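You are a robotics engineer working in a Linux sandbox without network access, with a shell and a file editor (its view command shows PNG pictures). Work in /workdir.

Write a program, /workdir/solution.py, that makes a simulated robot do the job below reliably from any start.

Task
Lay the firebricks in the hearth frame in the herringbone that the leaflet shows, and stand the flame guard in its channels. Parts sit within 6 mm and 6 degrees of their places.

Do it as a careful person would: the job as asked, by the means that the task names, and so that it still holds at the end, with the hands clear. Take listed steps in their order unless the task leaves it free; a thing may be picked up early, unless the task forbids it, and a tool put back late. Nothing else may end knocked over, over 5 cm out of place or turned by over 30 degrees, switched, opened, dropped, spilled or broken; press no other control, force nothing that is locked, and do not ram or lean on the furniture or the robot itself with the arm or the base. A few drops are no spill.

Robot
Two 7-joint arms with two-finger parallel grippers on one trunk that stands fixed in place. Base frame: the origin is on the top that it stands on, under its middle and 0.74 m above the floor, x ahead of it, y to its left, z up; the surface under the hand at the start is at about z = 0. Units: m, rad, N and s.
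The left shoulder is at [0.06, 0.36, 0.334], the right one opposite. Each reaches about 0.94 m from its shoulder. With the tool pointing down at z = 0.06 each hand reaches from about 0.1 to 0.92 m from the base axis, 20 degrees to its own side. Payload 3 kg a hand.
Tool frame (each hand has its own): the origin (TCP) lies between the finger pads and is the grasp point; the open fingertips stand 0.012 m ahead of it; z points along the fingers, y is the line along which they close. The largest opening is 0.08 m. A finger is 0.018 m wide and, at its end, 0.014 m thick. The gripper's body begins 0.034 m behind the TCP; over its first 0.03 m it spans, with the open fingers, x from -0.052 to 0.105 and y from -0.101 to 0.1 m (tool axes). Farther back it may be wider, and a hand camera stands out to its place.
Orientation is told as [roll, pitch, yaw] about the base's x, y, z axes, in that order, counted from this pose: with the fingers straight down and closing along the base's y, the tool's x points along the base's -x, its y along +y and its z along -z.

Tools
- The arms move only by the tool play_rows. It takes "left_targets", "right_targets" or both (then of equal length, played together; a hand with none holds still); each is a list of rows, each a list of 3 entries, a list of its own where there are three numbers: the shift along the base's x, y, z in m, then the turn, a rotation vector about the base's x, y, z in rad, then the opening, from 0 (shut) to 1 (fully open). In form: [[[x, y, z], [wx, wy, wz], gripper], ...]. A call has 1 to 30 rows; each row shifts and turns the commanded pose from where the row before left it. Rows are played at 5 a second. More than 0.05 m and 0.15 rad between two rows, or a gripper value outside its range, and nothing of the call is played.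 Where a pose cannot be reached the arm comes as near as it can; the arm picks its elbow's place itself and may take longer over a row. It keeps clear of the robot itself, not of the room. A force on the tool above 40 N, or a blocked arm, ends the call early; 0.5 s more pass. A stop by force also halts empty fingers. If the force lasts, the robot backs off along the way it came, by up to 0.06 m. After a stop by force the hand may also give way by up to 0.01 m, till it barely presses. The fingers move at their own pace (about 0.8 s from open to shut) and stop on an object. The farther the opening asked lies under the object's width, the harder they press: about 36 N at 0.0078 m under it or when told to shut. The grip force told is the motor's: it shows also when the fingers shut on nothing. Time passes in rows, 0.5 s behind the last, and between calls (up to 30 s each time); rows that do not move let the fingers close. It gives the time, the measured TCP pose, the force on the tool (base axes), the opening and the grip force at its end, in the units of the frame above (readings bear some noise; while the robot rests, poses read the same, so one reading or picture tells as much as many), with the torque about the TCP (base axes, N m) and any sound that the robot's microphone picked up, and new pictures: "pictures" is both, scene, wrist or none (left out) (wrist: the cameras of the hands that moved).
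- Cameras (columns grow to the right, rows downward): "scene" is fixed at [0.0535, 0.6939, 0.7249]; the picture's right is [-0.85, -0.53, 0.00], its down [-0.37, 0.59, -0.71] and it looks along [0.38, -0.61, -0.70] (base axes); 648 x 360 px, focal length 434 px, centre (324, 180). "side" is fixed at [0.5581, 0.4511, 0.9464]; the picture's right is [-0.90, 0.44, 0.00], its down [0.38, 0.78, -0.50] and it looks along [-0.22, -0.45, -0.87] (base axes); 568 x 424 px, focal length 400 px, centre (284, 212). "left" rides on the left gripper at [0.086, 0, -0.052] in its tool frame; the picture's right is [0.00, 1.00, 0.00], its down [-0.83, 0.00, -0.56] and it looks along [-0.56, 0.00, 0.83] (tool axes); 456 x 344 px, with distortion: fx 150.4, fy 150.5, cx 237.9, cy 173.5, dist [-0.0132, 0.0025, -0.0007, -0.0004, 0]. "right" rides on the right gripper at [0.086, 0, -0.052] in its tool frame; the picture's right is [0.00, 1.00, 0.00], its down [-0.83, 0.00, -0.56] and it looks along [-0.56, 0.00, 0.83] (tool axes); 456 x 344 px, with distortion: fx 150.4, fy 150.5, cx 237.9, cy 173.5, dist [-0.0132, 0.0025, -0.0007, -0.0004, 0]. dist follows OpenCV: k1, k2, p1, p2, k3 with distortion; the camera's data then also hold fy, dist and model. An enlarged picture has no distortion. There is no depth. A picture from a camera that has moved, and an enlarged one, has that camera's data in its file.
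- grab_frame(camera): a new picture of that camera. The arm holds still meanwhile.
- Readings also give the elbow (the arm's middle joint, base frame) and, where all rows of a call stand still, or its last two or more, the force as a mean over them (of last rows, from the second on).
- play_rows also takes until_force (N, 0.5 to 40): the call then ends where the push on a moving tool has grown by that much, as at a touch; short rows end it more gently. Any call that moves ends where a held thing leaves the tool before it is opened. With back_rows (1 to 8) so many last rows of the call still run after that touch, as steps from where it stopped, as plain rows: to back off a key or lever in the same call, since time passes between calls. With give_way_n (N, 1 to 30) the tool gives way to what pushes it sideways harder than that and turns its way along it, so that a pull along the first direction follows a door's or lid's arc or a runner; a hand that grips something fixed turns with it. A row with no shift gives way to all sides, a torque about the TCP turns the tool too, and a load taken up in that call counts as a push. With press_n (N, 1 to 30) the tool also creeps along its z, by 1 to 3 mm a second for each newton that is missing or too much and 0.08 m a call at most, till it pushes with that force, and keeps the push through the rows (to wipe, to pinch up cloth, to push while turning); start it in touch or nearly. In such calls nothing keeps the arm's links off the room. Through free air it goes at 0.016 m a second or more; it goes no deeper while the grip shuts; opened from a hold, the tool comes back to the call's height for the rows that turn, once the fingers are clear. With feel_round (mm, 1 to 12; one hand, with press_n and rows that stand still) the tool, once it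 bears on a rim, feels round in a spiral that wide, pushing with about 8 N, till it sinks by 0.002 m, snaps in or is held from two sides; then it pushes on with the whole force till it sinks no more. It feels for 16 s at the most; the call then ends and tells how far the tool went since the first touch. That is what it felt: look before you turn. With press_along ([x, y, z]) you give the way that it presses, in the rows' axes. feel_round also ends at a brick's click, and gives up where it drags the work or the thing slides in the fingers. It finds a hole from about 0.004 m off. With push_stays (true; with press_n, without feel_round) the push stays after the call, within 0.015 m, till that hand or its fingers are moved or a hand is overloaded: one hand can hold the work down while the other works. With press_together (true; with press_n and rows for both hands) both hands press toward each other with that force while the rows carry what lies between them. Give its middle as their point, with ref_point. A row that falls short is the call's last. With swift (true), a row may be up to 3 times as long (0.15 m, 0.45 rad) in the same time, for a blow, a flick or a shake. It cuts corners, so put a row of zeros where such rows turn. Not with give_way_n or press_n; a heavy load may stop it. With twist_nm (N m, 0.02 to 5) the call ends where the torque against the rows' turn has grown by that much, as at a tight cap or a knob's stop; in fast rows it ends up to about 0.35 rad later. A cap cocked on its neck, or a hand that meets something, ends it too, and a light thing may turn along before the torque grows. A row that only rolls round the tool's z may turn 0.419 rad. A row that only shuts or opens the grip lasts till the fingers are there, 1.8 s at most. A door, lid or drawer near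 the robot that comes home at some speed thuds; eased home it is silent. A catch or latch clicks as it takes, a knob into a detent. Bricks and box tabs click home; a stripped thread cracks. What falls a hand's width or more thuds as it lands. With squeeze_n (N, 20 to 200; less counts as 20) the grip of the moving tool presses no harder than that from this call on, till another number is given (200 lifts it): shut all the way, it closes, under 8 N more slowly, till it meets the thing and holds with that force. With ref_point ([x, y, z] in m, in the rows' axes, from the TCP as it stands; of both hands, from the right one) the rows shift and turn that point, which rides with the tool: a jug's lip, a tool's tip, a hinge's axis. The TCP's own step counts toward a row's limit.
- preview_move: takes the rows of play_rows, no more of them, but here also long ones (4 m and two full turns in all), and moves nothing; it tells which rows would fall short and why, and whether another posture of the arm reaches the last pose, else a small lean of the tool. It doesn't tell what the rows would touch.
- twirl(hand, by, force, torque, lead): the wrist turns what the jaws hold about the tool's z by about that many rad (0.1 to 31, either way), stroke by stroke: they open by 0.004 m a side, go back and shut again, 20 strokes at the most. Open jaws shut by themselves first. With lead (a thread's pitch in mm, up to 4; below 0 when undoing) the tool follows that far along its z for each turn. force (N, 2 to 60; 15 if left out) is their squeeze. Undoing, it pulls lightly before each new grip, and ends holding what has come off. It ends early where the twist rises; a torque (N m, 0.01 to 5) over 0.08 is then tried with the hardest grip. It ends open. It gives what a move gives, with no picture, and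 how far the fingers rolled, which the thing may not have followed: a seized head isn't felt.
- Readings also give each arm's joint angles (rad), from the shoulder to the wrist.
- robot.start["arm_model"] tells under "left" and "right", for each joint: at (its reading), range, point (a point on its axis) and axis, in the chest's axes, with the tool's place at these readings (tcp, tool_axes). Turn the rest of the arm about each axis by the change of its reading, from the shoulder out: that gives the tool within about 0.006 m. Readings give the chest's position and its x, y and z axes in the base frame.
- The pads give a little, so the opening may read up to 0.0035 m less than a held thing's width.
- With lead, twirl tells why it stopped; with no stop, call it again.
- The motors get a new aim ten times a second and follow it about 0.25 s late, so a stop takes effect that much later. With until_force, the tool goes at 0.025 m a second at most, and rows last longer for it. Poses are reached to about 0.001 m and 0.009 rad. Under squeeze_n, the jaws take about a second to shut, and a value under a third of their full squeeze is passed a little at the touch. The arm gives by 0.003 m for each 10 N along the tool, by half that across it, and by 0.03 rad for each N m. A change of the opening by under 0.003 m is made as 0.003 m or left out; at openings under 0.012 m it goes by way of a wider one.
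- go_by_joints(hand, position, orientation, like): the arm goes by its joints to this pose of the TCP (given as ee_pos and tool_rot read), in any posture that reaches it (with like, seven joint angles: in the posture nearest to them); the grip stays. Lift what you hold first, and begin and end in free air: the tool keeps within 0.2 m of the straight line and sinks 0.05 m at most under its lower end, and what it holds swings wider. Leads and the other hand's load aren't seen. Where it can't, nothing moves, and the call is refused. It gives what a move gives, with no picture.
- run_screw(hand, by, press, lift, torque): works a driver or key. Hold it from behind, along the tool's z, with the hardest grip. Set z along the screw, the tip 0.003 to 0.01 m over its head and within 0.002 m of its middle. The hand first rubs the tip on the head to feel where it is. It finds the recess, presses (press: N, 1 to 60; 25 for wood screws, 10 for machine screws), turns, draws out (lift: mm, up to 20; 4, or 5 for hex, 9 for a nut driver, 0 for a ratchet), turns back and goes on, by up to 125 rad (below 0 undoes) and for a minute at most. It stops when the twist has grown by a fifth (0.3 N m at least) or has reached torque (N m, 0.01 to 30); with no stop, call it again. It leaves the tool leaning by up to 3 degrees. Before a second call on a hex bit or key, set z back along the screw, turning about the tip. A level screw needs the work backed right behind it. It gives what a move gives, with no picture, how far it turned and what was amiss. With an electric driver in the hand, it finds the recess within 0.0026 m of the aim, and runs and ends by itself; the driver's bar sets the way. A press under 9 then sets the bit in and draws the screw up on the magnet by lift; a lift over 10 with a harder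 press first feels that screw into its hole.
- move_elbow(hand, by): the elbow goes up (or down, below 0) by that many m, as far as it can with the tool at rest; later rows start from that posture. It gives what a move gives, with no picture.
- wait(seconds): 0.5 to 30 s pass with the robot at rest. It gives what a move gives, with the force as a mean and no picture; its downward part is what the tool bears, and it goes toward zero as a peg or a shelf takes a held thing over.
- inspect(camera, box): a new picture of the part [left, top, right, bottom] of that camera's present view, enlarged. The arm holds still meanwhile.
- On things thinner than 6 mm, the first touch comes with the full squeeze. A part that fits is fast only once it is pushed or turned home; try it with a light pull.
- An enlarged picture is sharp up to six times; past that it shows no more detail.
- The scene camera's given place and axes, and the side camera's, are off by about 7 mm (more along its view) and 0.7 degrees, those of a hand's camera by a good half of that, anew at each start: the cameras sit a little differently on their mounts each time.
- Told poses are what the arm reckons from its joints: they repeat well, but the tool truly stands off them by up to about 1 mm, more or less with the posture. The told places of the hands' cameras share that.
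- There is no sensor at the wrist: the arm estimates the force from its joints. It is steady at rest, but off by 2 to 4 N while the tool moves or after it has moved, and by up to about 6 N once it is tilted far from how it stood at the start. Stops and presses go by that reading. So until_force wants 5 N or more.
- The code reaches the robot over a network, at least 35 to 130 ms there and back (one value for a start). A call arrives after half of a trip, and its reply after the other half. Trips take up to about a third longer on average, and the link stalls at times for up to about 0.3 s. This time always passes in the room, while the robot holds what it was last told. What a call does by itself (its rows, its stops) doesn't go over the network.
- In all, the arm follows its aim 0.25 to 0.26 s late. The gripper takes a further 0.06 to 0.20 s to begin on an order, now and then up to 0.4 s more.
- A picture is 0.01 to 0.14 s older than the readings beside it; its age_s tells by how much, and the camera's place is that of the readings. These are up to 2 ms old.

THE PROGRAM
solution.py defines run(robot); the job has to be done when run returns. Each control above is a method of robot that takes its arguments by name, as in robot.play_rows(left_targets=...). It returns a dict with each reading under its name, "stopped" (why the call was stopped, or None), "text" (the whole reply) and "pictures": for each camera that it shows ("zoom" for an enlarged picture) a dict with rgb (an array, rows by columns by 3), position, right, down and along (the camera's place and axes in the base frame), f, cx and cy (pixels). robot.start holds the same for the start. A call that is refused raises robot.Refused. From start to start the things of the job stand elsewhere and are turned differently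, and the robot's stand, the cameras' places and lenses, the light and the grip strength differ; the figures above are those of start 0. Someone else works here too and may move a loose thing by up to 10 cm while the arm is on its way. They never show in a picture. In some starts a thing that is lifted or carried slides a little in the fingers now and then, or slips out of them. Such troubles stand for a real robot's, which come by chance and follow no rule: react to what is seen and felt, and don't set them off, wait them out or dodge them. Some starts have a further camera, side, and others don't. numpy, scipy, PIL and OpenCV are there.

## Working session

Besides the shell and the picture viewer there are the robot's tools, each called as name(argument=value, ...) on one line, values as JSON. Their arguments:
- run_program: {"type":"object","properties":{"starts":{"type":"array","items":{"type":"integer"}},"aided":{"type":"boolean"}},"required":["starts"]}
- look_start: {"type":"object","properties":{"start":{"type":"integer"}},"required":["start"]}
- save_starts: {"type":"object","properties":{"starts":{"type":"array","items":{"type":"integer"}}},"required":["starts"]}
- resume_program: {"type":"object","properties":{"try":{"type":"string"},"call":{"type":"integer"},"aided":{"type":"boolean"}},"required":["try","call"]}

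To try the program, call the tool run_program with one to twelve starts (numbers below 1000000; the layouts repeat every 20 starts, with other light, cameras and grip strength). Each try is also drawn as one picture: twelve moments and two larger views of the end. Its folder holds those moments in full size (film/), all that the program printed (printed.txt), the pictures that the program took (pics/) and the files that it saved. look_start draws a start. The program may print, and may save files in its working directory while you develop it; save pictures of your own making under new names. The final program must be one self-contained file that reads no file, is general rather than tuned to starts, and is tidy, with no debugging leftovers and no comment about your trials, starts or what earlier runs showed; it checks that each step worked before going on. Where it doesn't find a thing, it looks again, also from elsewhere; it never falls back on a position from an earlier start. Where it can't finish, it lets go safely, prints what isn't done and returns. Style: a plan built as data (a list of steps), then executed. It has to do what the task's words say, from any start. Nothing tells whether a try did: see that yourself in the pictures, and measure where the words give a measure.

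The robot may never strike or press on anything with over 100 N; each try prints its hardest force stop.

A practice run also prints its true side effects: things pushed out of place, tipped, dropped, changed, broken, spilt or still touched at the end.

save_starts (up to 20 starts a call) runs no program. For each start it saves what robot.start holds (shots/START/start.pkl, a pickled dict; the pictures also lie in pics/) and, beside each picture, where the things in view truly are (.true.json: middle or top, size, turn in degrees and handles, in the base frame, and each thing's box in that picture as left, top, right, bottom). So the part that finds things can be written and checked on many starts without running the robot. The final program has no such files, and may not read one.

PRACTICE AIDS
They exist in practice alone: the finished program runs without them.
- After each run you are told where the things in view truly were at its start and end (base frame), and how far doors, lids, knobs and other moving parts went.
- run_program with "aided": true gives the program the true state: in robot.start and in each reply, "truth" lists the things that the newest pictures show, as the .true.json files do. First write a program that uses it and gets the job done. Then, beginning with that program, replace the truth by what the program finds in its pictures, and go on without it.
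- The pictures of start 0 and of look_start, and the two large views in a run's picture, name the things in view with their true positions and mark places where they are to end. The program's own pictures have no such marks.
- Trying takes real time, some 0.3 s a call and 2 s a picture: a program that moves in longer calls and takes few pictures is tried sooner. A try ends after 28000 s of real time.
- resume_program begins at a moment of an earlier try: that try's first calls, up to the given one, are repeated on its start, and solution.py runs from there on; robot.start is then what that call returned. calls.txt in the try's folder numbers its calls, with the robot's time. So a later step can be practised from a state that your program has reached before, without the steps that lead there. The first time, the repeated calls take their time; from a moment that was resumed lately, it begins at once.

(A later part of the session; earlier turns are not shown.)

View /workdir/tmp/m.png

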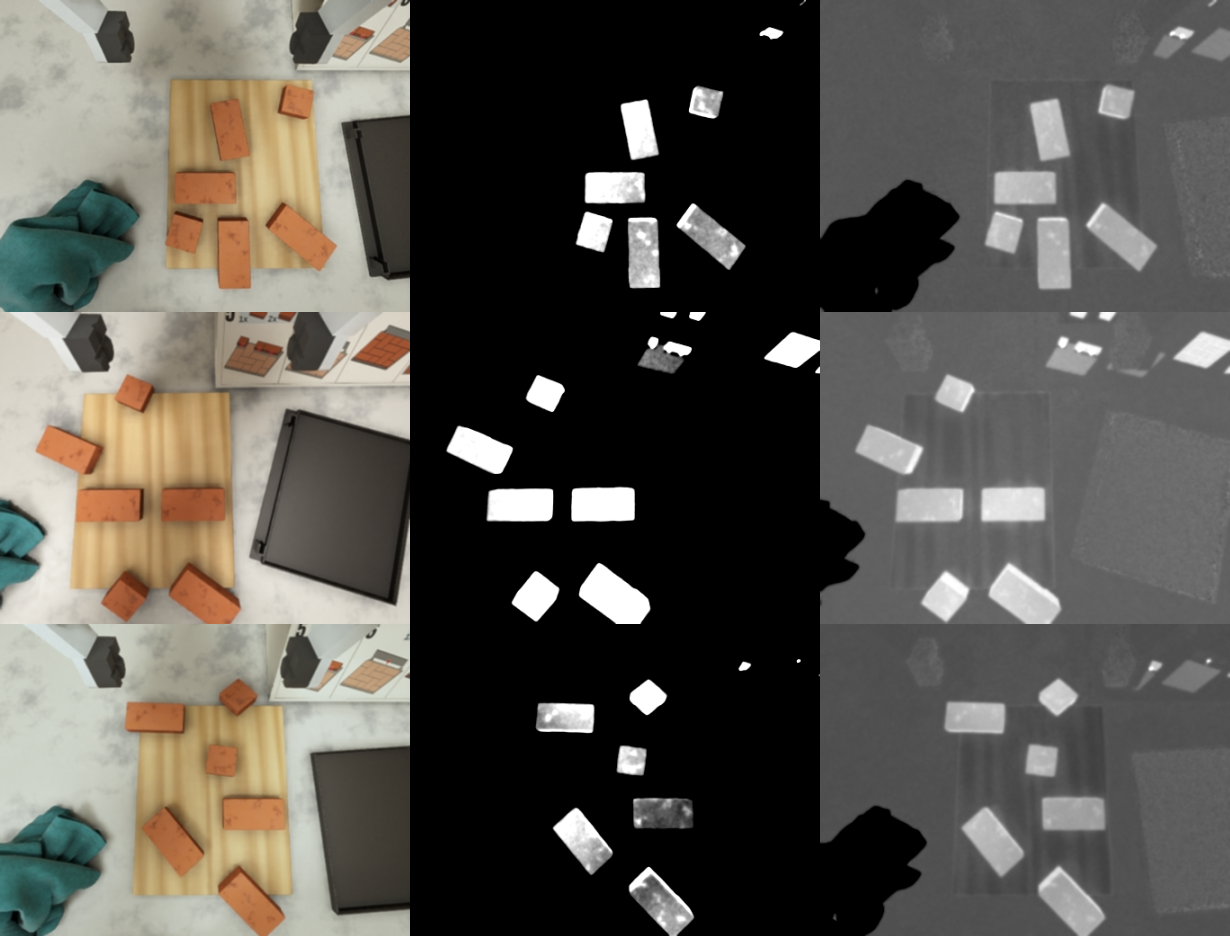

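```bash
cd /workdir; ls; wc -l src/*; cat src/a_head.py src/b_geom.py src/c_arm.py
```

```text
dv.py
lib0.py
mont.py
pics
runs
shots
solution.py
src
start0
tmp
truth20.pkl
   21 src/a_head.py
  132 src/b_geom.py
  160 src/c_arm.py
  107 src/d_things.py
  189 src/e_view.py
  185 src/f_find.py
  241 src/g_hand.py
 1035 total
"""Lays the firebricks in the hearth frame as the leaflet shows and stands the flame guard in its channels.

The job is a list of steps (see make_plan), which run() works through. All things are found with
the two hand cameras: a coarse search in a plan view, then a fit of their edges. Lengths are in
metres, angles in radians, and a pose is a 4 x 4 matrix in the base frame.
"""
import itertools
from dataclasses import dataclass, field

import cv2
import numpy as np
from scipy.spatial.transform import Rotation

HANDS = ("left", "right")
UP = np.array([0.0, 0.0, 1.0])


class Trouble(Exception):
    """A step did not work out."""


# ---------------------------------------------------------------------------------- geometry

def pose(position=(0, 0, 0), turn=(0, 0, 0)):
    """The pose with this position and rotation vector."""
    result = np.eye(4)
    result[:3, :3] = cv2.Rodrigues(np.array(turn, float))[0]
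    result[:3, 3] = position
    return result


def flat_pose(x, y, z, yaw=0.0):
    return pose((x, y, z), (0, 0, yaw))


def shifted(a, by):
    return pose(by) @ a


def inverse(a):
    result = np.eye(4)
    result[:3, :3] = a[:3, :3].T
    result[:3, 3] = -a[:3, :3].T @ a[:3, 3]
    return result


def apply(a, points):
    return np.asarray(points) @ a[:3, :3].T + a[:3, 3]


def turn_between(a, b):
    """The rotation vector, in base axes, that takes pose a to pose b."""
    return Rotation.from_matrix(b[:3, :3] @ a[:3, :3].T).as_rotvec()


def distance(a, b):
    return float(np.linalg.norm(a[:3, 3] - b[:3, 3]))


def yaw_of(a):
    return float(np.arctan2(a[1, 0], a[0, 0]))


def tilt_of(a):
    return float(np.arccos(min(1.0, abs(a[2, 2]))))


def levelled(a):
    return flat_pose(*a[:3, 3], yaw_of(a))


def wrap(angle, period=2 * np.pi):
    return (angle + period / 2) % period - period / 2


def unit(v):
    return v / np.linalg.norm(v, axis=-1, keepdims=True)


FINGERS_DOWN = pose(turn=(0, np.pi, 0))
CORNERS = np.array(list(itertools.product((-1.0, 1.0), repeat=3)))
FILLING = np.array(list(itertools.product(np.linspace(-1, 1, 9), np.linspace(-1, 1, 9), (-1.0, 1.0))))


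def tool_pose(x, y, z, yaw=0.0, pitch=0.0):
    """A tool pose; a positive pitch turns the hand camera toward straight down."""
    return flat_pose(x, y, z, yaw) @ pose(turn=(0, pitch, 0)) @ FINGERS_DOWN


class Boxes:
    """A set of oriented boxes."""

    def __init__(self, poses=(), halves=()):
        self.poses = np.array(poses, float).reshape(-1, 4, 4)
        self.halves = np.array(halves, float).reshape(-1, 3)

    @classmethod
    def spanning(cls, *spans):
        """Boxes from spans (x0, x1, y0, y1, z0, z1)."""
        spans = np.array(spans, float).reshape(-1, 3, 2)
        return cls([pose(s.mean(1)) for s in spans], np.abs(spans[..., 1] - spans[..., 0]) / 2)

    def __len__(self):
        return len(self.poses)

    def __add__(self, other):
        return Boxes(np.concatenate([self.poses, other.poses]), np.concatenate([self.halves, other.halves]))

    def at(self, a):
        return Boxes(a @ self.poses, self.halves)

    def grown(self, by):
        return Boxes(self.poses, self.halves + by)

    def corners(self):
        return np.concatenate([apply(a, CORNERS * half) for a, half in zip(self.poses, self.halves)])

    def local(self, points):
        """Points (..., 3) in the axes of each box: (..., box, 3)."""
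        return np.einsum("...bi,bij->...bj", points[..., None, :] - self.poses[:, :3, 3], self.poses[:, :3, :3])

    def distance_to(self, points):
        """The signed distance from each point to the nearest box."""
        if not len(self):
            return np.ones(points.shape[:-1])
        over = np.abs(self.local(points)) - self.halves
        return (np.linalg.norm(np.maximum(over, 0), axis=-1) + np.minimum(over.max(-1), 0)).min(-1)

    def gap_to(self, other):
        """The smallest gap between the two sets along a separating axis; negative where they overlap."""
        if not len(self) or not len(other):
            return 1.0
        a, b = np.broadcast_arrays(self.poses[:, None, :3, :3].swapaxes(2, 3), other.poses[None, :, :3, :3].swapaxes(2, 3))
        crossed = np.cross(a[:, :, :, None], b[:, :, None]).reshape(len(self), len(other), 9, 3)
        axes = np.concatenate([a, b, crossed], 2)
        length = np.linalg.norm(axes, axis=-1)
        between = other.poses[None, :, :3, 3] - self.poses[:, None, :3, 3]
        gap = (np.abs(axes @ between[..., None]) - np.abs(axes @ a.swapaxes(2, 3)) @ self.halves[:, None, :, None]
               - np.abs(axes @ b.swapaxes(2, 3)) @ other.halves[None, :, :, None])[..., 0]
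        return float(np.where(length > 1e-3, gap / np.maximum(length, 1e-3), -1.0).max(-1).min())

    def hide(self, points, eye):
        """Which of the points are hidden from the eye by a box."""
        hidden = np.zeros(len(points), bool)
        for chunk in np.array_split(np.arange(len(points)), len(points) // 4000 + 1):
            start = self.local(eye)[..., None]
            way = self.poses[:, :3, :3].swapaxes(1, 2) @ (points[chunk] - eye).T + 1e-12
            low, high = (-self.halves[..., None] - start) / way, (self.halves[..., None] - start) / way
            enter, leave = np.minimum(low, high).max(1), np.maximum(low, high).min(1)
            hidden[chunk] = ((enter < leave) & (leave > 0) & (enter < 1)).any(0)
        return hidden


# ---------------------------------------------------------------------------------- the arms

FINGERTIP = 0.012
MAX_OPENING = 0.08
HAND_BODY = Boxes.spanning((-0.021, 0.021, -0.101, 0.101, -0.060, -0.034), (-0.031, 0.031, -0.103, 0.103, -0.105, -0.060),
                           (-0.052, -0.028, -0.022, 0.022, -0.090, -0.040), (0.030, 0.080, -0.012, 0.012, -0.105, -0.060),
                           (0.072, 0.112, -0.022, 0.022, -0.088, -0.044))


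def finger_boxes(opening):
    """The pads and the shanks of the fingers, in the tool frame."""
    y = opening / 2
    return Boxes.spanning(*[span for s in (-1, 1) for span in (
        (-0.009, 0.009, s * y, s * (y + 0.014), -0.009, FINGERTIP),
        (-0.011, 0.011, s * (y + 0.003), s * (y + 0.027), -0.034, -0.009))])


def spin(axis, angles):
    """Rotation matrices about one axis."""
    cross = np.cross(np.eye(3), axis)
    angles = np.asarray(angles)[..., None, None]
    return np.eye(3) + np.sin(angles) * cross + (1 - np.cos(angles)) * (cross @ cross)


def angle_about(axis, a, b):
    """The turn about the axis that takes vectors a to vectors b."""
    a, b = a - (a @ axis)[..., None] * axis, b - (b @ axis)[..., None] * axis
    return np.arctan2(np.cross(a, b) @ axis, (a * b).sum(-1))


def two_turns(first, second, a, b, sign):
    """Angles about two perpendicular axes with spin(first) spin(second) a = b; NaN where there are none."""
    rest = (a * a).sum(-1) - (b @ first) ** 2 - (a @ second) ** 2
    rest = sign * np.sqrt(np.where(rest >= 0, rest, np.nan))
    middle = (b @ first)[..., None] * first + (a @ second)[..., None] * second + rest[..., None] * np.cross(first, second)
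    return angle_about(first, middle, b), angle_about(second, a, middle)


class Arm:
    """Kinematics of one arm with a spherical shoulder, and its links as strings of balls."""

    def __init__(self, model, chest):
        self.rest = np.array(model["at"])
        self.low, self.high = np.array(model["range"]).T
        self.points = apply(chest, model["point"])
        self.axes = unit(np.array(model["axis"]) @ chest[:3, :3].T)
        tool = pose(model["tcp"])
        tool[:3, :3] = Rotation.from_matrix(np.array(model["tool_axes"]).T).as_matrix()
        self.tool = chest @ tool
        self.shoulder = self.points[0]
        self.links, self.centres, self.radii = self._balls()

    def _balls(self):
        shoulder, _, upper, elbow, wrist, _, flange = self.points
        axes, ahead = self.axes, self.tool[:3, 2]
        forearm = axes[4] * np.sign(axes[4] @ (wrist - elbow))
        root = wrist - forearm * (forearm @ (wrist - elbow))
        side = axes[5] * np.sign(axes[5, 1])
        head = flange + ahead * (ahead @ (wrist - flange))
        tcp, across, camera = self.tool[:3, 3], self.tool[:3, 1], self.tool[:3, 0]
        strings = [(0, shoulder - 0.30 * UP, shoulder - 0.22 * UP, 0.075, 3), (0, shoulder - 0.18 * UP, shoulder - 0.06 * UP, 0.062, 4),
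                   (1, shoulder - 0.07 * axes[1], shoulder + 0.07 * axes[1], 0.062, 3),
                   (2, shoulder + 0.25 * (upper - shoulder), shoulder + 0.8 * (upper - shoulder), 0.064, 4),
                   (3, elbow - 0.055 * axes[3], elbow + 0.055 * axes[3], 0.062, 3),
                   (4, root + 0.06 * forearm, root + 0.17 * forearm, 0.062, 3),
                   (5, root + 0.22 * forearm + 0.05 * side, wrist + 0.075 * side, 0.045, 4),
                   (6, wrist, head - 0.01 * ahead, 0.058, 3), (7, head + 0.05 * ahead, head + 0.085 * ahead, 0.052, 2),
                   (8, tcp - 0.068 * ahead - 0.075 * across, tcp - 0.068 * ahead + 0.075 * across, 0.04, 5),
                   (8, tcp - 0.066 * ahead - 0.03 * camera, tcp - 0.066 * ahead + 0.09 * camera, 0.03, 4),
                   (8, tcp - 0.008 * ahead - 0.04 * across, tcp - 0.008 * ahead + 0.04 * across, 0.02, 3)]
        balls = [(link, a + t * (b - a), radius) for link, a, b, radius, count in strings for t in np.linspace(0, 1, count)]
        return (np.array(column) for column in zip(*balls))

    def _motions(self, joints):
        """How each link has moved from the rest posture: (..., link, 4, 4)."""
        motion = np.broadcast_to(np.eye(4), joints.shape[:-1] + (4, 4))
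        motions = [motion]
        for k in range(7):
            step = np.array(motions[0])
            step[..., :3, :3] = spin(self.axes[k], joints[..., k] - self.rest[k])
            step[..., :3, 3] = self.points[k] - step[..., :3, :3] @ self.points[k]
            motion = motion @ step
            motions.append(motion)
        return np.stack(motions + [motion], -3)

    def forward(self, joints):
        return self._motions(np.asarray(joints))[..., 7, :, :] @ self.tool

    def balls(self, joints):
        motions = self._motions(np.asarray(joints))[..., self.links, :, :]
        return (motions[..., :3, :3] @ self.centres[..., None])[..., 0] + motions[..., :3, 3]

    def postures(self, target, margin=0.06):
        """The joint angles that reach the target: (branch, angle of the last joint, 7), NaN where none do."""
        axes, shoulder, elbow, wrist, flange = self.axes, *self.points[[0, 3, 4, 6]]
        last = np.linspace(self.low[6] + margin, self.high[6] - margin, 72) - self.rest[6]
        whole = target @ inverse(self.tool)
        undo = spin(axes[6], -last)
        turn = whole[:3, :3] @ undo
        reach = apply(whole, undo @ (wrist - flange) + flange) - shoulder
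        fore, back = (v - (v @ axes[3]) * axes[3] for v in (wrist - elbow, shoulder - elbow))
        cosine = (fore @ fore + back @ back - (reach ** 2).sum(-1)) / (2 * np.linalg.norm(fore) * np.linalg.norm(back))
        folded = angle_about(axes[3], fore, back)
        bend = folded - np.sign(folded) * np.arccos(np.where(np.abs(cosine) <= 1, cosine, np.nan))
        bent = spin(axes[3], bend)
        seen_from_forearm = (wrist - elbow) + (elbow - shoulder) @ bent
        seen_from_hand = (reach[:, None] @ turn)[:, 0]
        branches = []
        for wrist_sign, shoulder_sign in itertools.product((1, -1), repeat=2):
            fifth, sixth = two_turns(axes[4], axes[5], seen_from_hand, seen_from_forearm, wrist_sign)
            inner = turn @ spin(axes[5], -sixth) @ spin(axes[4], -fifth) @ bent.swapaxes(1, 2)
            first, second = two_turns(axes[0], axes[1], axes[2], inner @ axes[2], shoulder_sign)
            third = angle_about(axes[2], axes[1], spin(axes[1], -second) @ spin(axes[0], -first) @ inner @ axes[1])
            branches.append(np.stack([first, second, third, bend, fifth, sixth, last], -1))
        middle = (self.low + self.high) / 2
        joints = middle + wrap(np.array(branches) + self.rest - middle)
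        joints[~((joints >= self.low + margin - 1e-6) & (joints <= self.high - margin + 1e-6)).all(-1)] = np.nan
        return joints

    def track(self, joints, poses, margin=0.05):
        """The postures in which the arm would follow the poses with the least motion; None where a joint ends."""
        postures = []
        for target in poses:
            for _ in range(12):
                motions = self._motions(joints)
                tool = motions[7] @ self.tool
                miss = np.r_[target[:3, 3] - tool[:3, 3], 0.3 * turn_between(tool, target)]
                if np.linalg.norm(miss) < 0.0005:
                    break
                axes = (motions[:7, :3, :3] @ self.axes[..., None])[..., 0]
                points = (motions[:7, :3, :3] @ self.points[..., None])[..., 0] + motions[:7, :3, 3]
                effect = np.c_[np.cross(axes, tool[:3, 3] - points), 0.3 * axes].T
                for _ in range(2):
                    step = effect.T @ np.linalg.solve(effect @ effect.T + 2e-5 * np.eye(6), miss)
                    step *= min(1.0, 0.25 / np.abs(step).max())
                    effect[:, (joints + step < self.low + margin) | (joints + step > self.high - margin)] = 0
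                joints = joints + step
            else:
                return None
            postures.append(joints)
        return np.array(postures)

    def own_gap(self, joints, balls):
        """The gap between the arm's outer links and its own base and upper arm."""
        inner, outer = self.links <= 2, (self.links >= 5) & (self.links <= 7)
        gaps = (np.linalg.norm(balls[..., inner, None, :] - balls[..., None, outer, :], axis=-1)
                - self.radii[inner, None] - self.radii[outer]).min((-1, -2))
        tool = self.forward(joints)
        local = (balls[..., inner, :] - tool[..., None, :3, 3]) @ tool[..., :3, :3]
        return np.minimum(gaps, (HAND_BODY.distance_to(local) - self.radii[inner]).min(-1))

    def gap_to_balls(self, joints, balls, centres, radii):
        """The gap between this arm and the balls of the other one."""
        links = self.links <= 7
        gaps = (np.linalg.norm(balls[..., links, None, :] - centres, axis=-1) - self.radii[links, None] - radii).min((-1, -2))
        tool = self.forward(joints)
        local = (centres - tool[..., None, :3, 3]) @ tool[..., :3, :3]
        return np.minimum(gaps, (HAND_BODY.distance_to(local) - radii).min(-1))
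```

```bash
cd /workdir; cat src/d_things.py src/e_view.py
```

```text
# ---------------------------------------------------------------------------------- the things

CELL, COLUMNS, ROWS = 0.050, 5, 4
BRICKS = {2: 8, 1: 4}                       # how many there are of each length in cells
HALF_HEIGHT = 0.011
BOARD_TOP = 0.008
INSIDE = np.array([0.126, 0.101])           # half the room within the frame's rim
FLOOR = 0.004                               # top of the frame's plate
SEAT = FLOOR + HALF_HEIGHT
POST_HEIGHT = 0.026
CHANNEL_Y = 0.115
POSTS = Boxes.spanning((-0.114, -0.098, -0.0053, 0.0053, 0, POST_HEIGHT), (0.098, 0.114, -0.0053, 0.0053, 0, POST_HEIGHT))
FRAME = Boxes.spanning((-0.1295, 0.1295, -0.1045, 0.1225, 0, FLOOR), (-0.129, 0.129, -0.104, 0.104, FLOOR, 0.013),
                       (-0.130, 0.130, -0.105, 0.105, 0.013, 0.016)) + POSTS.at(pose((0, CHANNEL_Y, FLOOR)))
GUARD = Boxes.spanning((-0.110, 0.110, -0.0015, 0.0015, -0.030, 0.030))
GUARD_IN_POSTS = pose((0, 0, 0.030))
GUARD_IN_FRAME = pose((0, CHANNEL_Y, FLOOR)) @ GUARD_IN_POSTS
LEAFLET_LEAN = pose((0, 0, 0.003), (0, 0.53, 0))
LEAFLET = Boxes.spanning((-0.002, 0.05, -0.213, 0.213, 0, 0.305)).at(LEAFLET_LEAN)
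PANEL = apply(LEAFLET_LEAN, [(0, y, z) for z in (0.025, 0.095) for y in (-0.1072, -0.195)])     # the plan of the hearth
TABLE = Boxes.spanning((-0.1, 1, -1, 1, -0.1, BOARD_TOP))
TRUNK = Boxes.spanning((-0.12, 0.085, -0.05, 0.05, 0, 0.2), (-0.04, 0.04, -0.04, 0.04, 0.2, 0.6))


@dataclass(eq=False)
class Body:
    """A rigid thing made of boxes. `finish` is "clay", "iron" or "mirror"; `match` and `seen` come from its last fit."""
    shape: Boxes
    pose: np.ndarray
    finish: str
    match: float = 0.0
    seen: int = 0

    @property
    def boxes(self):
        return self.shape.at(self.pose)

    @property
    def half(self):
        return self.shape.halves[0]

    @property
    def cells(self):
        return int(round(2 * self.half[0] / CELL))

    @property
    def position(self):
        return self.pose[:3, 3]


def new_brick(cells, at):
    return Body(Boxes([np.eye(4)], [(cells * CELL / 2 - 0.0005, CELL / 2 - 0.0005, HALF_HEIGHT)]), at, "clay")


def half_turns(body):
    """The turns about its upright that leave a brick or the guard looking the same."""
    count = 4 if body.cells == 1 else 2
    return [flat_pose(0, 0, 0, 2 * np.pi * k / count) for k in range(count)]


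def boxes_of(bodies):
    return sum((body.boxes for body in bodies), Boxes())


@dataclass(frozen=True)
class Place:
    """The cells of one brick. Seen with the channels at the back, columns count from the left and rows from the front."""
    column: int
    row: int
    columns: int
    rows: int

    @property
    def cells(self):
        return self.columns * self.rows

    @property
    def half(self):
        return np.array([self.columns, self.rows]) * CELL / 2

    @property
    def centre(self):
        return np.array([self.column - COLUMNS / 2, self.row - ROWS / 2]) * CELL + self.half

    @property
    def pose(self):
        return flat_pose(*self.centre, SEAT, np.pi / 2 * (self.rows > 1))

    def borders(self, other, axis, sign):
        """Whether the other place adjoins this one on that side."""
        apart, reach = other.centre - self.centre, self.half + other.half
        return abs(sign * apart[axis] - reach[axis]) < 0.001 and abs(apart[1 - axis]) < reach[1 - axis] - 0.001

    def __str__(self):
        return f"the {'long' if self.cells == 2 else 'square'} brick at column {self.column + 1}, row {self.row + 1}"


def laying_order(places):
    """Row by row from the front, as in the leaflet; within a row away from the bricks that are already there."""
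    order, rest = [], list(places)
    while rest:
        order.append(min(rest, key=lambda place: (
            place.row, *(not any(place.borders(other, 0, sign) for other in order) for sign in (-1, 1)), place.column)))
        rest.remove(order[-1])
    return order


# ---------------------------------------------------------------------------------- pictures and edge fits

RED_LEVEL = 0.17
CAMERA = pose((0.086, 0, -0.052)) @ pose(turn=(0, -0.597, 0)) @ pose(turn=(0, 0, np.pi / 2))    # in the tool frame
PALM = Boxes.spanning((-0.028, 0.028, -0.11, 0.11, -0.12, -0.032))
EDGES = [(k, (k + 1) % 3, (k + 2) % 3, s, t) for k in range(3) for s in (-1, 1) for t in (-1, 1)]


@dataclass(eq=False)
class Correction:
    """What a camera's told pose is off by: for all its pictures (its mount), or for those from one pose (its stance)."""
    pose: np.ndarray = field(default_factory=lambda: np.eye(4))


class View:
    """An undistorted picture of a hand camera; `hand` are the parts of the hand that stand in its way."""

    def __init__(self, picture, mount, stance, hand):
        self.told = pose(picture["position"])
        self.told[:3, :3] = Rotation.from_matrix(np.array([picture["right"], picture["down"], picture["along"]]).T).as_matrix()
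        self.mount, self.stance, self.hand = mount, stance, hand
        self.focal, self.centre = picture["f"], np.array([picture["cx"], picture["cy"]]) - 0.5
        self.rgb = cv2.GaussianBlur(np.asarray(picture["rgb"], np.float32), (0, 0), 0.7)
        log = np.log(cv2.GaussianBlur(self.rgb, (0, 0), 0.7) + 12)
        self.redness = log[..., 0] - 1.55 * log[..., 1] + 0.55 * log[..., 2]
        self.grey = self.rgb.mean(2)
        self.size = np.array(self.grey.shape[::-1])

    @property
    def camera(self):
        return self.told @ self.stance.pose @ self.mount.pose

    @property
    def eye(self):
        return self.camera[:3, 3]

    def project(self, points):
        """Pixels of points, and their depths."""
        local = apply(inverse(self.camera), points)
        return self.focal * local[..., :2] / np.maximum(local[..., 2:], 1e-3) + self.centre, local[..., 2]

    def rays(self, pixels):
        pixels = np.asarray(pixels, float)
        return np.concatenate([(pixels - self.centre) / self.focal, np.ones_like(pixels[..., :1])], -1) @ self.camera[:3, :3].T

    def at_height(self, pixels, z):
        """The points at height z that the pixels show."""
        rays = self.rays(pixels)
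        return self.eye + rays * ((z - self.eye[2]) / np.minimum(rays[..., 2], -1e-3))[..., None]

    def shows(self, points, hiders, border=2.0):
        """Which points lie in the picture and are not behind the hand or the hiders."""
        pixels, depth = self.project(points)
        inside = (depth > 0.02) & ((pixels >= border) & (pixels <= self.size - 1 - border)).all(-1)
        inside[inside] = ~(self.hand + hiders).hide(points[inside], self.eye)
        return inside


def read(image, pixels):
    """The image's values at pixels (..., 2)."""
    flat = np.asarray(pixels, np.float32).reshape(-1, 2)
    padded = np.resize(flat, (len(flat) // 1000 + 1, 1000, 2))
    values = cv2.remap(image, padded, None, cv2.INTER_LINEAR, borderMode=cv2.BORDER_REPLICATE)
    return values.reshape(-1, *image.shape[2:])[:len(flat)].reshape(pixels.shape[:-1] + image.shape[2:])


def edge_samples(view, body, others):
    """Points on the body's edges that the view shows: points, normals in the picture, and which are outline."""
    eye, points, along, outward, outline = view.eye, [], [], [], []
    boxes = body.boxes
    for a, half in zip(boxes.poses, boxes.halves):
        for k, i, j, s, t in EDGES:
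            middle = a[:3, 3] + s * half[i] * a[:3, i] + t * half[j] * a[:3, j]
            faces = sorted((s * a[:3, i], t * a[:3, j]), key=lambda normal: (normal @ (eye - middle) <= 0, -normal[2]))
            facing = [normal @ unit(eye - middle) for normal in faces]
            scale = view.focal / np.linalg.norm(eye - middle)
            narrowest = 2 * scale * min(s * a[:3, i] @ unit(eye - middle) * half[j], t * a[:3, j] @ unit(eye - middle) * half[i])
            if facing[0] <= 0 or (facing[1] > 0 and (body.finish == "iron" or narrowest < 4)):
                continue
            count = int(min(40 + 200 * half[k], half[k] * scale / 2))
            if count >= 2:
                points.append(middle + np.linspace(-1, 1, count + 2)[1:-1, None] * half[k] * a[:3, k])
                along += [a[:3, k]] * count
                outward += [faces[1]] * count
                outline += [facing[1] <= 0] * count
    if not points:
        return np.zeros((0, 3)), np.zeros((0, 2)), np.zeros(0, bool)
    points, outline = np.concatenate(points), np.array(outline)
    pixels, depth = view.project(points)
    normals = unit(view.project(points + 1e-4 * np.array(along))[0] - pixels + 1e-12)[:, ::-1] * (1, -1)
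    normals *= np.sign(((view.project(points + 1e-4 * np.array(outward))[0] - pixels) * normals).sum(1))[:, None]
    keep = view.shows(points + 0.0003 * unit(eye - points), others + boxes.grown(-0.0002), 4)
    beside = eye + view.rays(pixels + 2.5 * normals) * depth[:, None]
    keep &= ~view.hand.hide(beside, eye)
    if body.finish == "iron":
        keep &= ~(boxes + others).hide(eye + 1.6 * (beside - eye), eye)
    return points[keep], normals[keep], outline[keep]


def find_edges(view, pixels, normals, outline, finish, reach):
    """For each pixel, the offset along its normal of the most fitting edge, and that edge's strength (0 to 1)."""
    step, flank = 0.5, 6
    offsets = np.arange(-np.ceil(reach) - 3.5, np.ceil(reach) + 3.51, step)
    lines = pixels[:, None] + offsets[:, None] * normals[:, None]
    strips = lines + np.array([-1.5, 0, 1.5])[:, None, None, None] * (normals[:, ::-1] * (1, -1))[:, None]
    rgb, redness = read(view.rgb, strips).mean(0), read(view.redness, strips).mean(0)
    slope = np.gradient(rgb, step, axis=1)
    steep = np.linalg.norm(slope, axis=2)
    inner, outer = (np.clip((np.roll(redness, n, 1) - RED_LEVEL) / 0.12 + 0.5, 0, 1) for n in (flank, -flank))
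    contrast = steep / (np.maximum(np.roll(rgb, flank, 1), np.roll(rgb, -flank, 1)).mean(2) + 20)
    darker = slope.sum(2) < 0
    if finish == "clay":
        against_other = inner * (1 - outer) * np.minimum(contrast / 0.04, 1) * (0.8 + np.minimum(contrast, 0.4) / 2)
        against_red = inner * np.minimum(contrast / 0.15, 1) * np.where(darker, 1.0, 0.7)
        score = np.where(outline[:, None], np.maximum(against_other, 0.55 * against_red), 0.8 * against_red * outer)
    elif finish == "iron":
        score = ~darker * (1 - inner) * np.minimum(contrast / 0.3, 1)
    else:
        score = np.minimum(contrast / 0.12, 1)
    peak = (steep >= np.roll(steep, 1, 1)) & (steep > np.roll(steep, -1, 1)) & (np.abs(offsets) <= reach)
    best = (peak * score * np.exp(-0.7 * (offsets / reach) ** 2)).argmax(1).clip(1, len(offsets) - 2)
    rows = np.arange(len(pixels))
    before, at, after = (steep[rows, best + n] for n in (-1, 0, 1))
    fine = 0.5 * (before - after) / np.minimum(before - 2 * at + after, -1e-6)
    return offsets[best] + step * fine.clip(-1, 1), (peak * score)[rows, best]


def spread(across, height, lean, yaw):
    """Standard deviations of a pose, in its own axes: shifts along x, y, z and turns about them."""
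    return np.array([across, across, height, lean, lean, yaw])


STANCE_ERROR = spread(0.0005, 0.0005, 0.0015, 0.0015)
MOUNT_ERROR = spread(0.004, 0.005, 0.01, 0.01)
BLEED = 0.3             # pixels by which a bright ground eats into an outline
ROUNDING = 0.0002       # what its rounded edges take from a brick's outline


def fit_edges(views, spreads, hiders, search):
    """Moves bodies so that their edges lie on those in the views, looking `search` metres to either side.

    `spreads` gives the uncertainty of each body, and of each camera correction that is to be fitted along.
    Sets each body's `seen`, the number of edge points in view, and `match`, the share of them that were found.
    """
    parts = list(spreads)
    bodies = [part for part in parts if isinstance(part, Body)]
    prior = 1 / np.concatenate(list(spreads.values())) ** 2
    moved = np.zeros(len(prior))
    for body in bodies:
        body.match, body.seen = 0.0, 0
    for share in (1.0, 0.7, 0.45, 0.25, 0.12, 0.0):
        found = []
        for body in bodies:
            others = boxes_of(b for b in bodies if b is not body) + hiders
            for view in views:
                if not view.shows(apply(body.pose, FILLING * np.abs(body.shape.corners()).max(0)), Boxes(), -20).any():
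                    continue
                points, normals, outline = edge_samples(view, body, others)
                if not len(points):
                    continue
                pixels, depth = view.project(points)
                reach = float(np.clip(share * search * view.focal / np.median(depth), 2.5, 40))
                miss, strength = find_edges(view, pixels, normals, outline, body.finish, reach)
                miss += outline * (BLEED * (body.finish != "mirror") + ROUNDING * view.focal / depth * (body.finish != "iron"))
                pull = np.c_[normals * view.focal, -((pixels - view.centre) * normals).sum(1)] / depth[:, None]
                pull = pull @ view.camera[:3, :3].T
                row = np.zeros((len(points), len(parts), 6))
                for part, axes, sign in ((body, body.pose, 1), (view.stance, view.camera, -1), (view.mount, view.camera, -1)):
                    if part in spreads:
                        local = sign * pull @ axes[:3, :3]
                        row[:, parts.index(part)] = np.c_[local, np.cross(apply(inverse(axes), points), local)]
                found.append((row.reshape(len(points), -1), miss, strength, outline, np.full(len(points), parts.index(body)),
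                              np.full(len(points), 0.3 * reach)))
        if not found:
            return
        rows, misses, strengths, outlines, owners, scales = map(np.concatenate, zip(*found))
        change = np.zeros(len(prior))
        for loosen in (3.0, 2.0, 1.4, 1.0, 1.0):
            trust = strengths / (1 + ((misses - rows @ change) / (loosen * scales)) ** 2) ** 1.5 / 1.5 ** 2
            change = np.linalg.solve(rows.T @ (trust[:, None] * rows) + np.diag(prior), rows.T @ (trust * misses) - prior * moved)
        moved += change
        for part, (shift, turn) in zip(parts, change.reshape(-1, 2, 3)):
            part.pose = part.pose @ pose(shift, turn)
    hits = (np.abs(misses - rows @ change) < 1.8) & (strengths > 0.15)
    for body in bodies:
        own = (owners == parts.index(body)) & (outlines | hits)
        body.seen, body.match = int(own.sum()), float(hits[own].sum() / max(own.sum(), 1))
```

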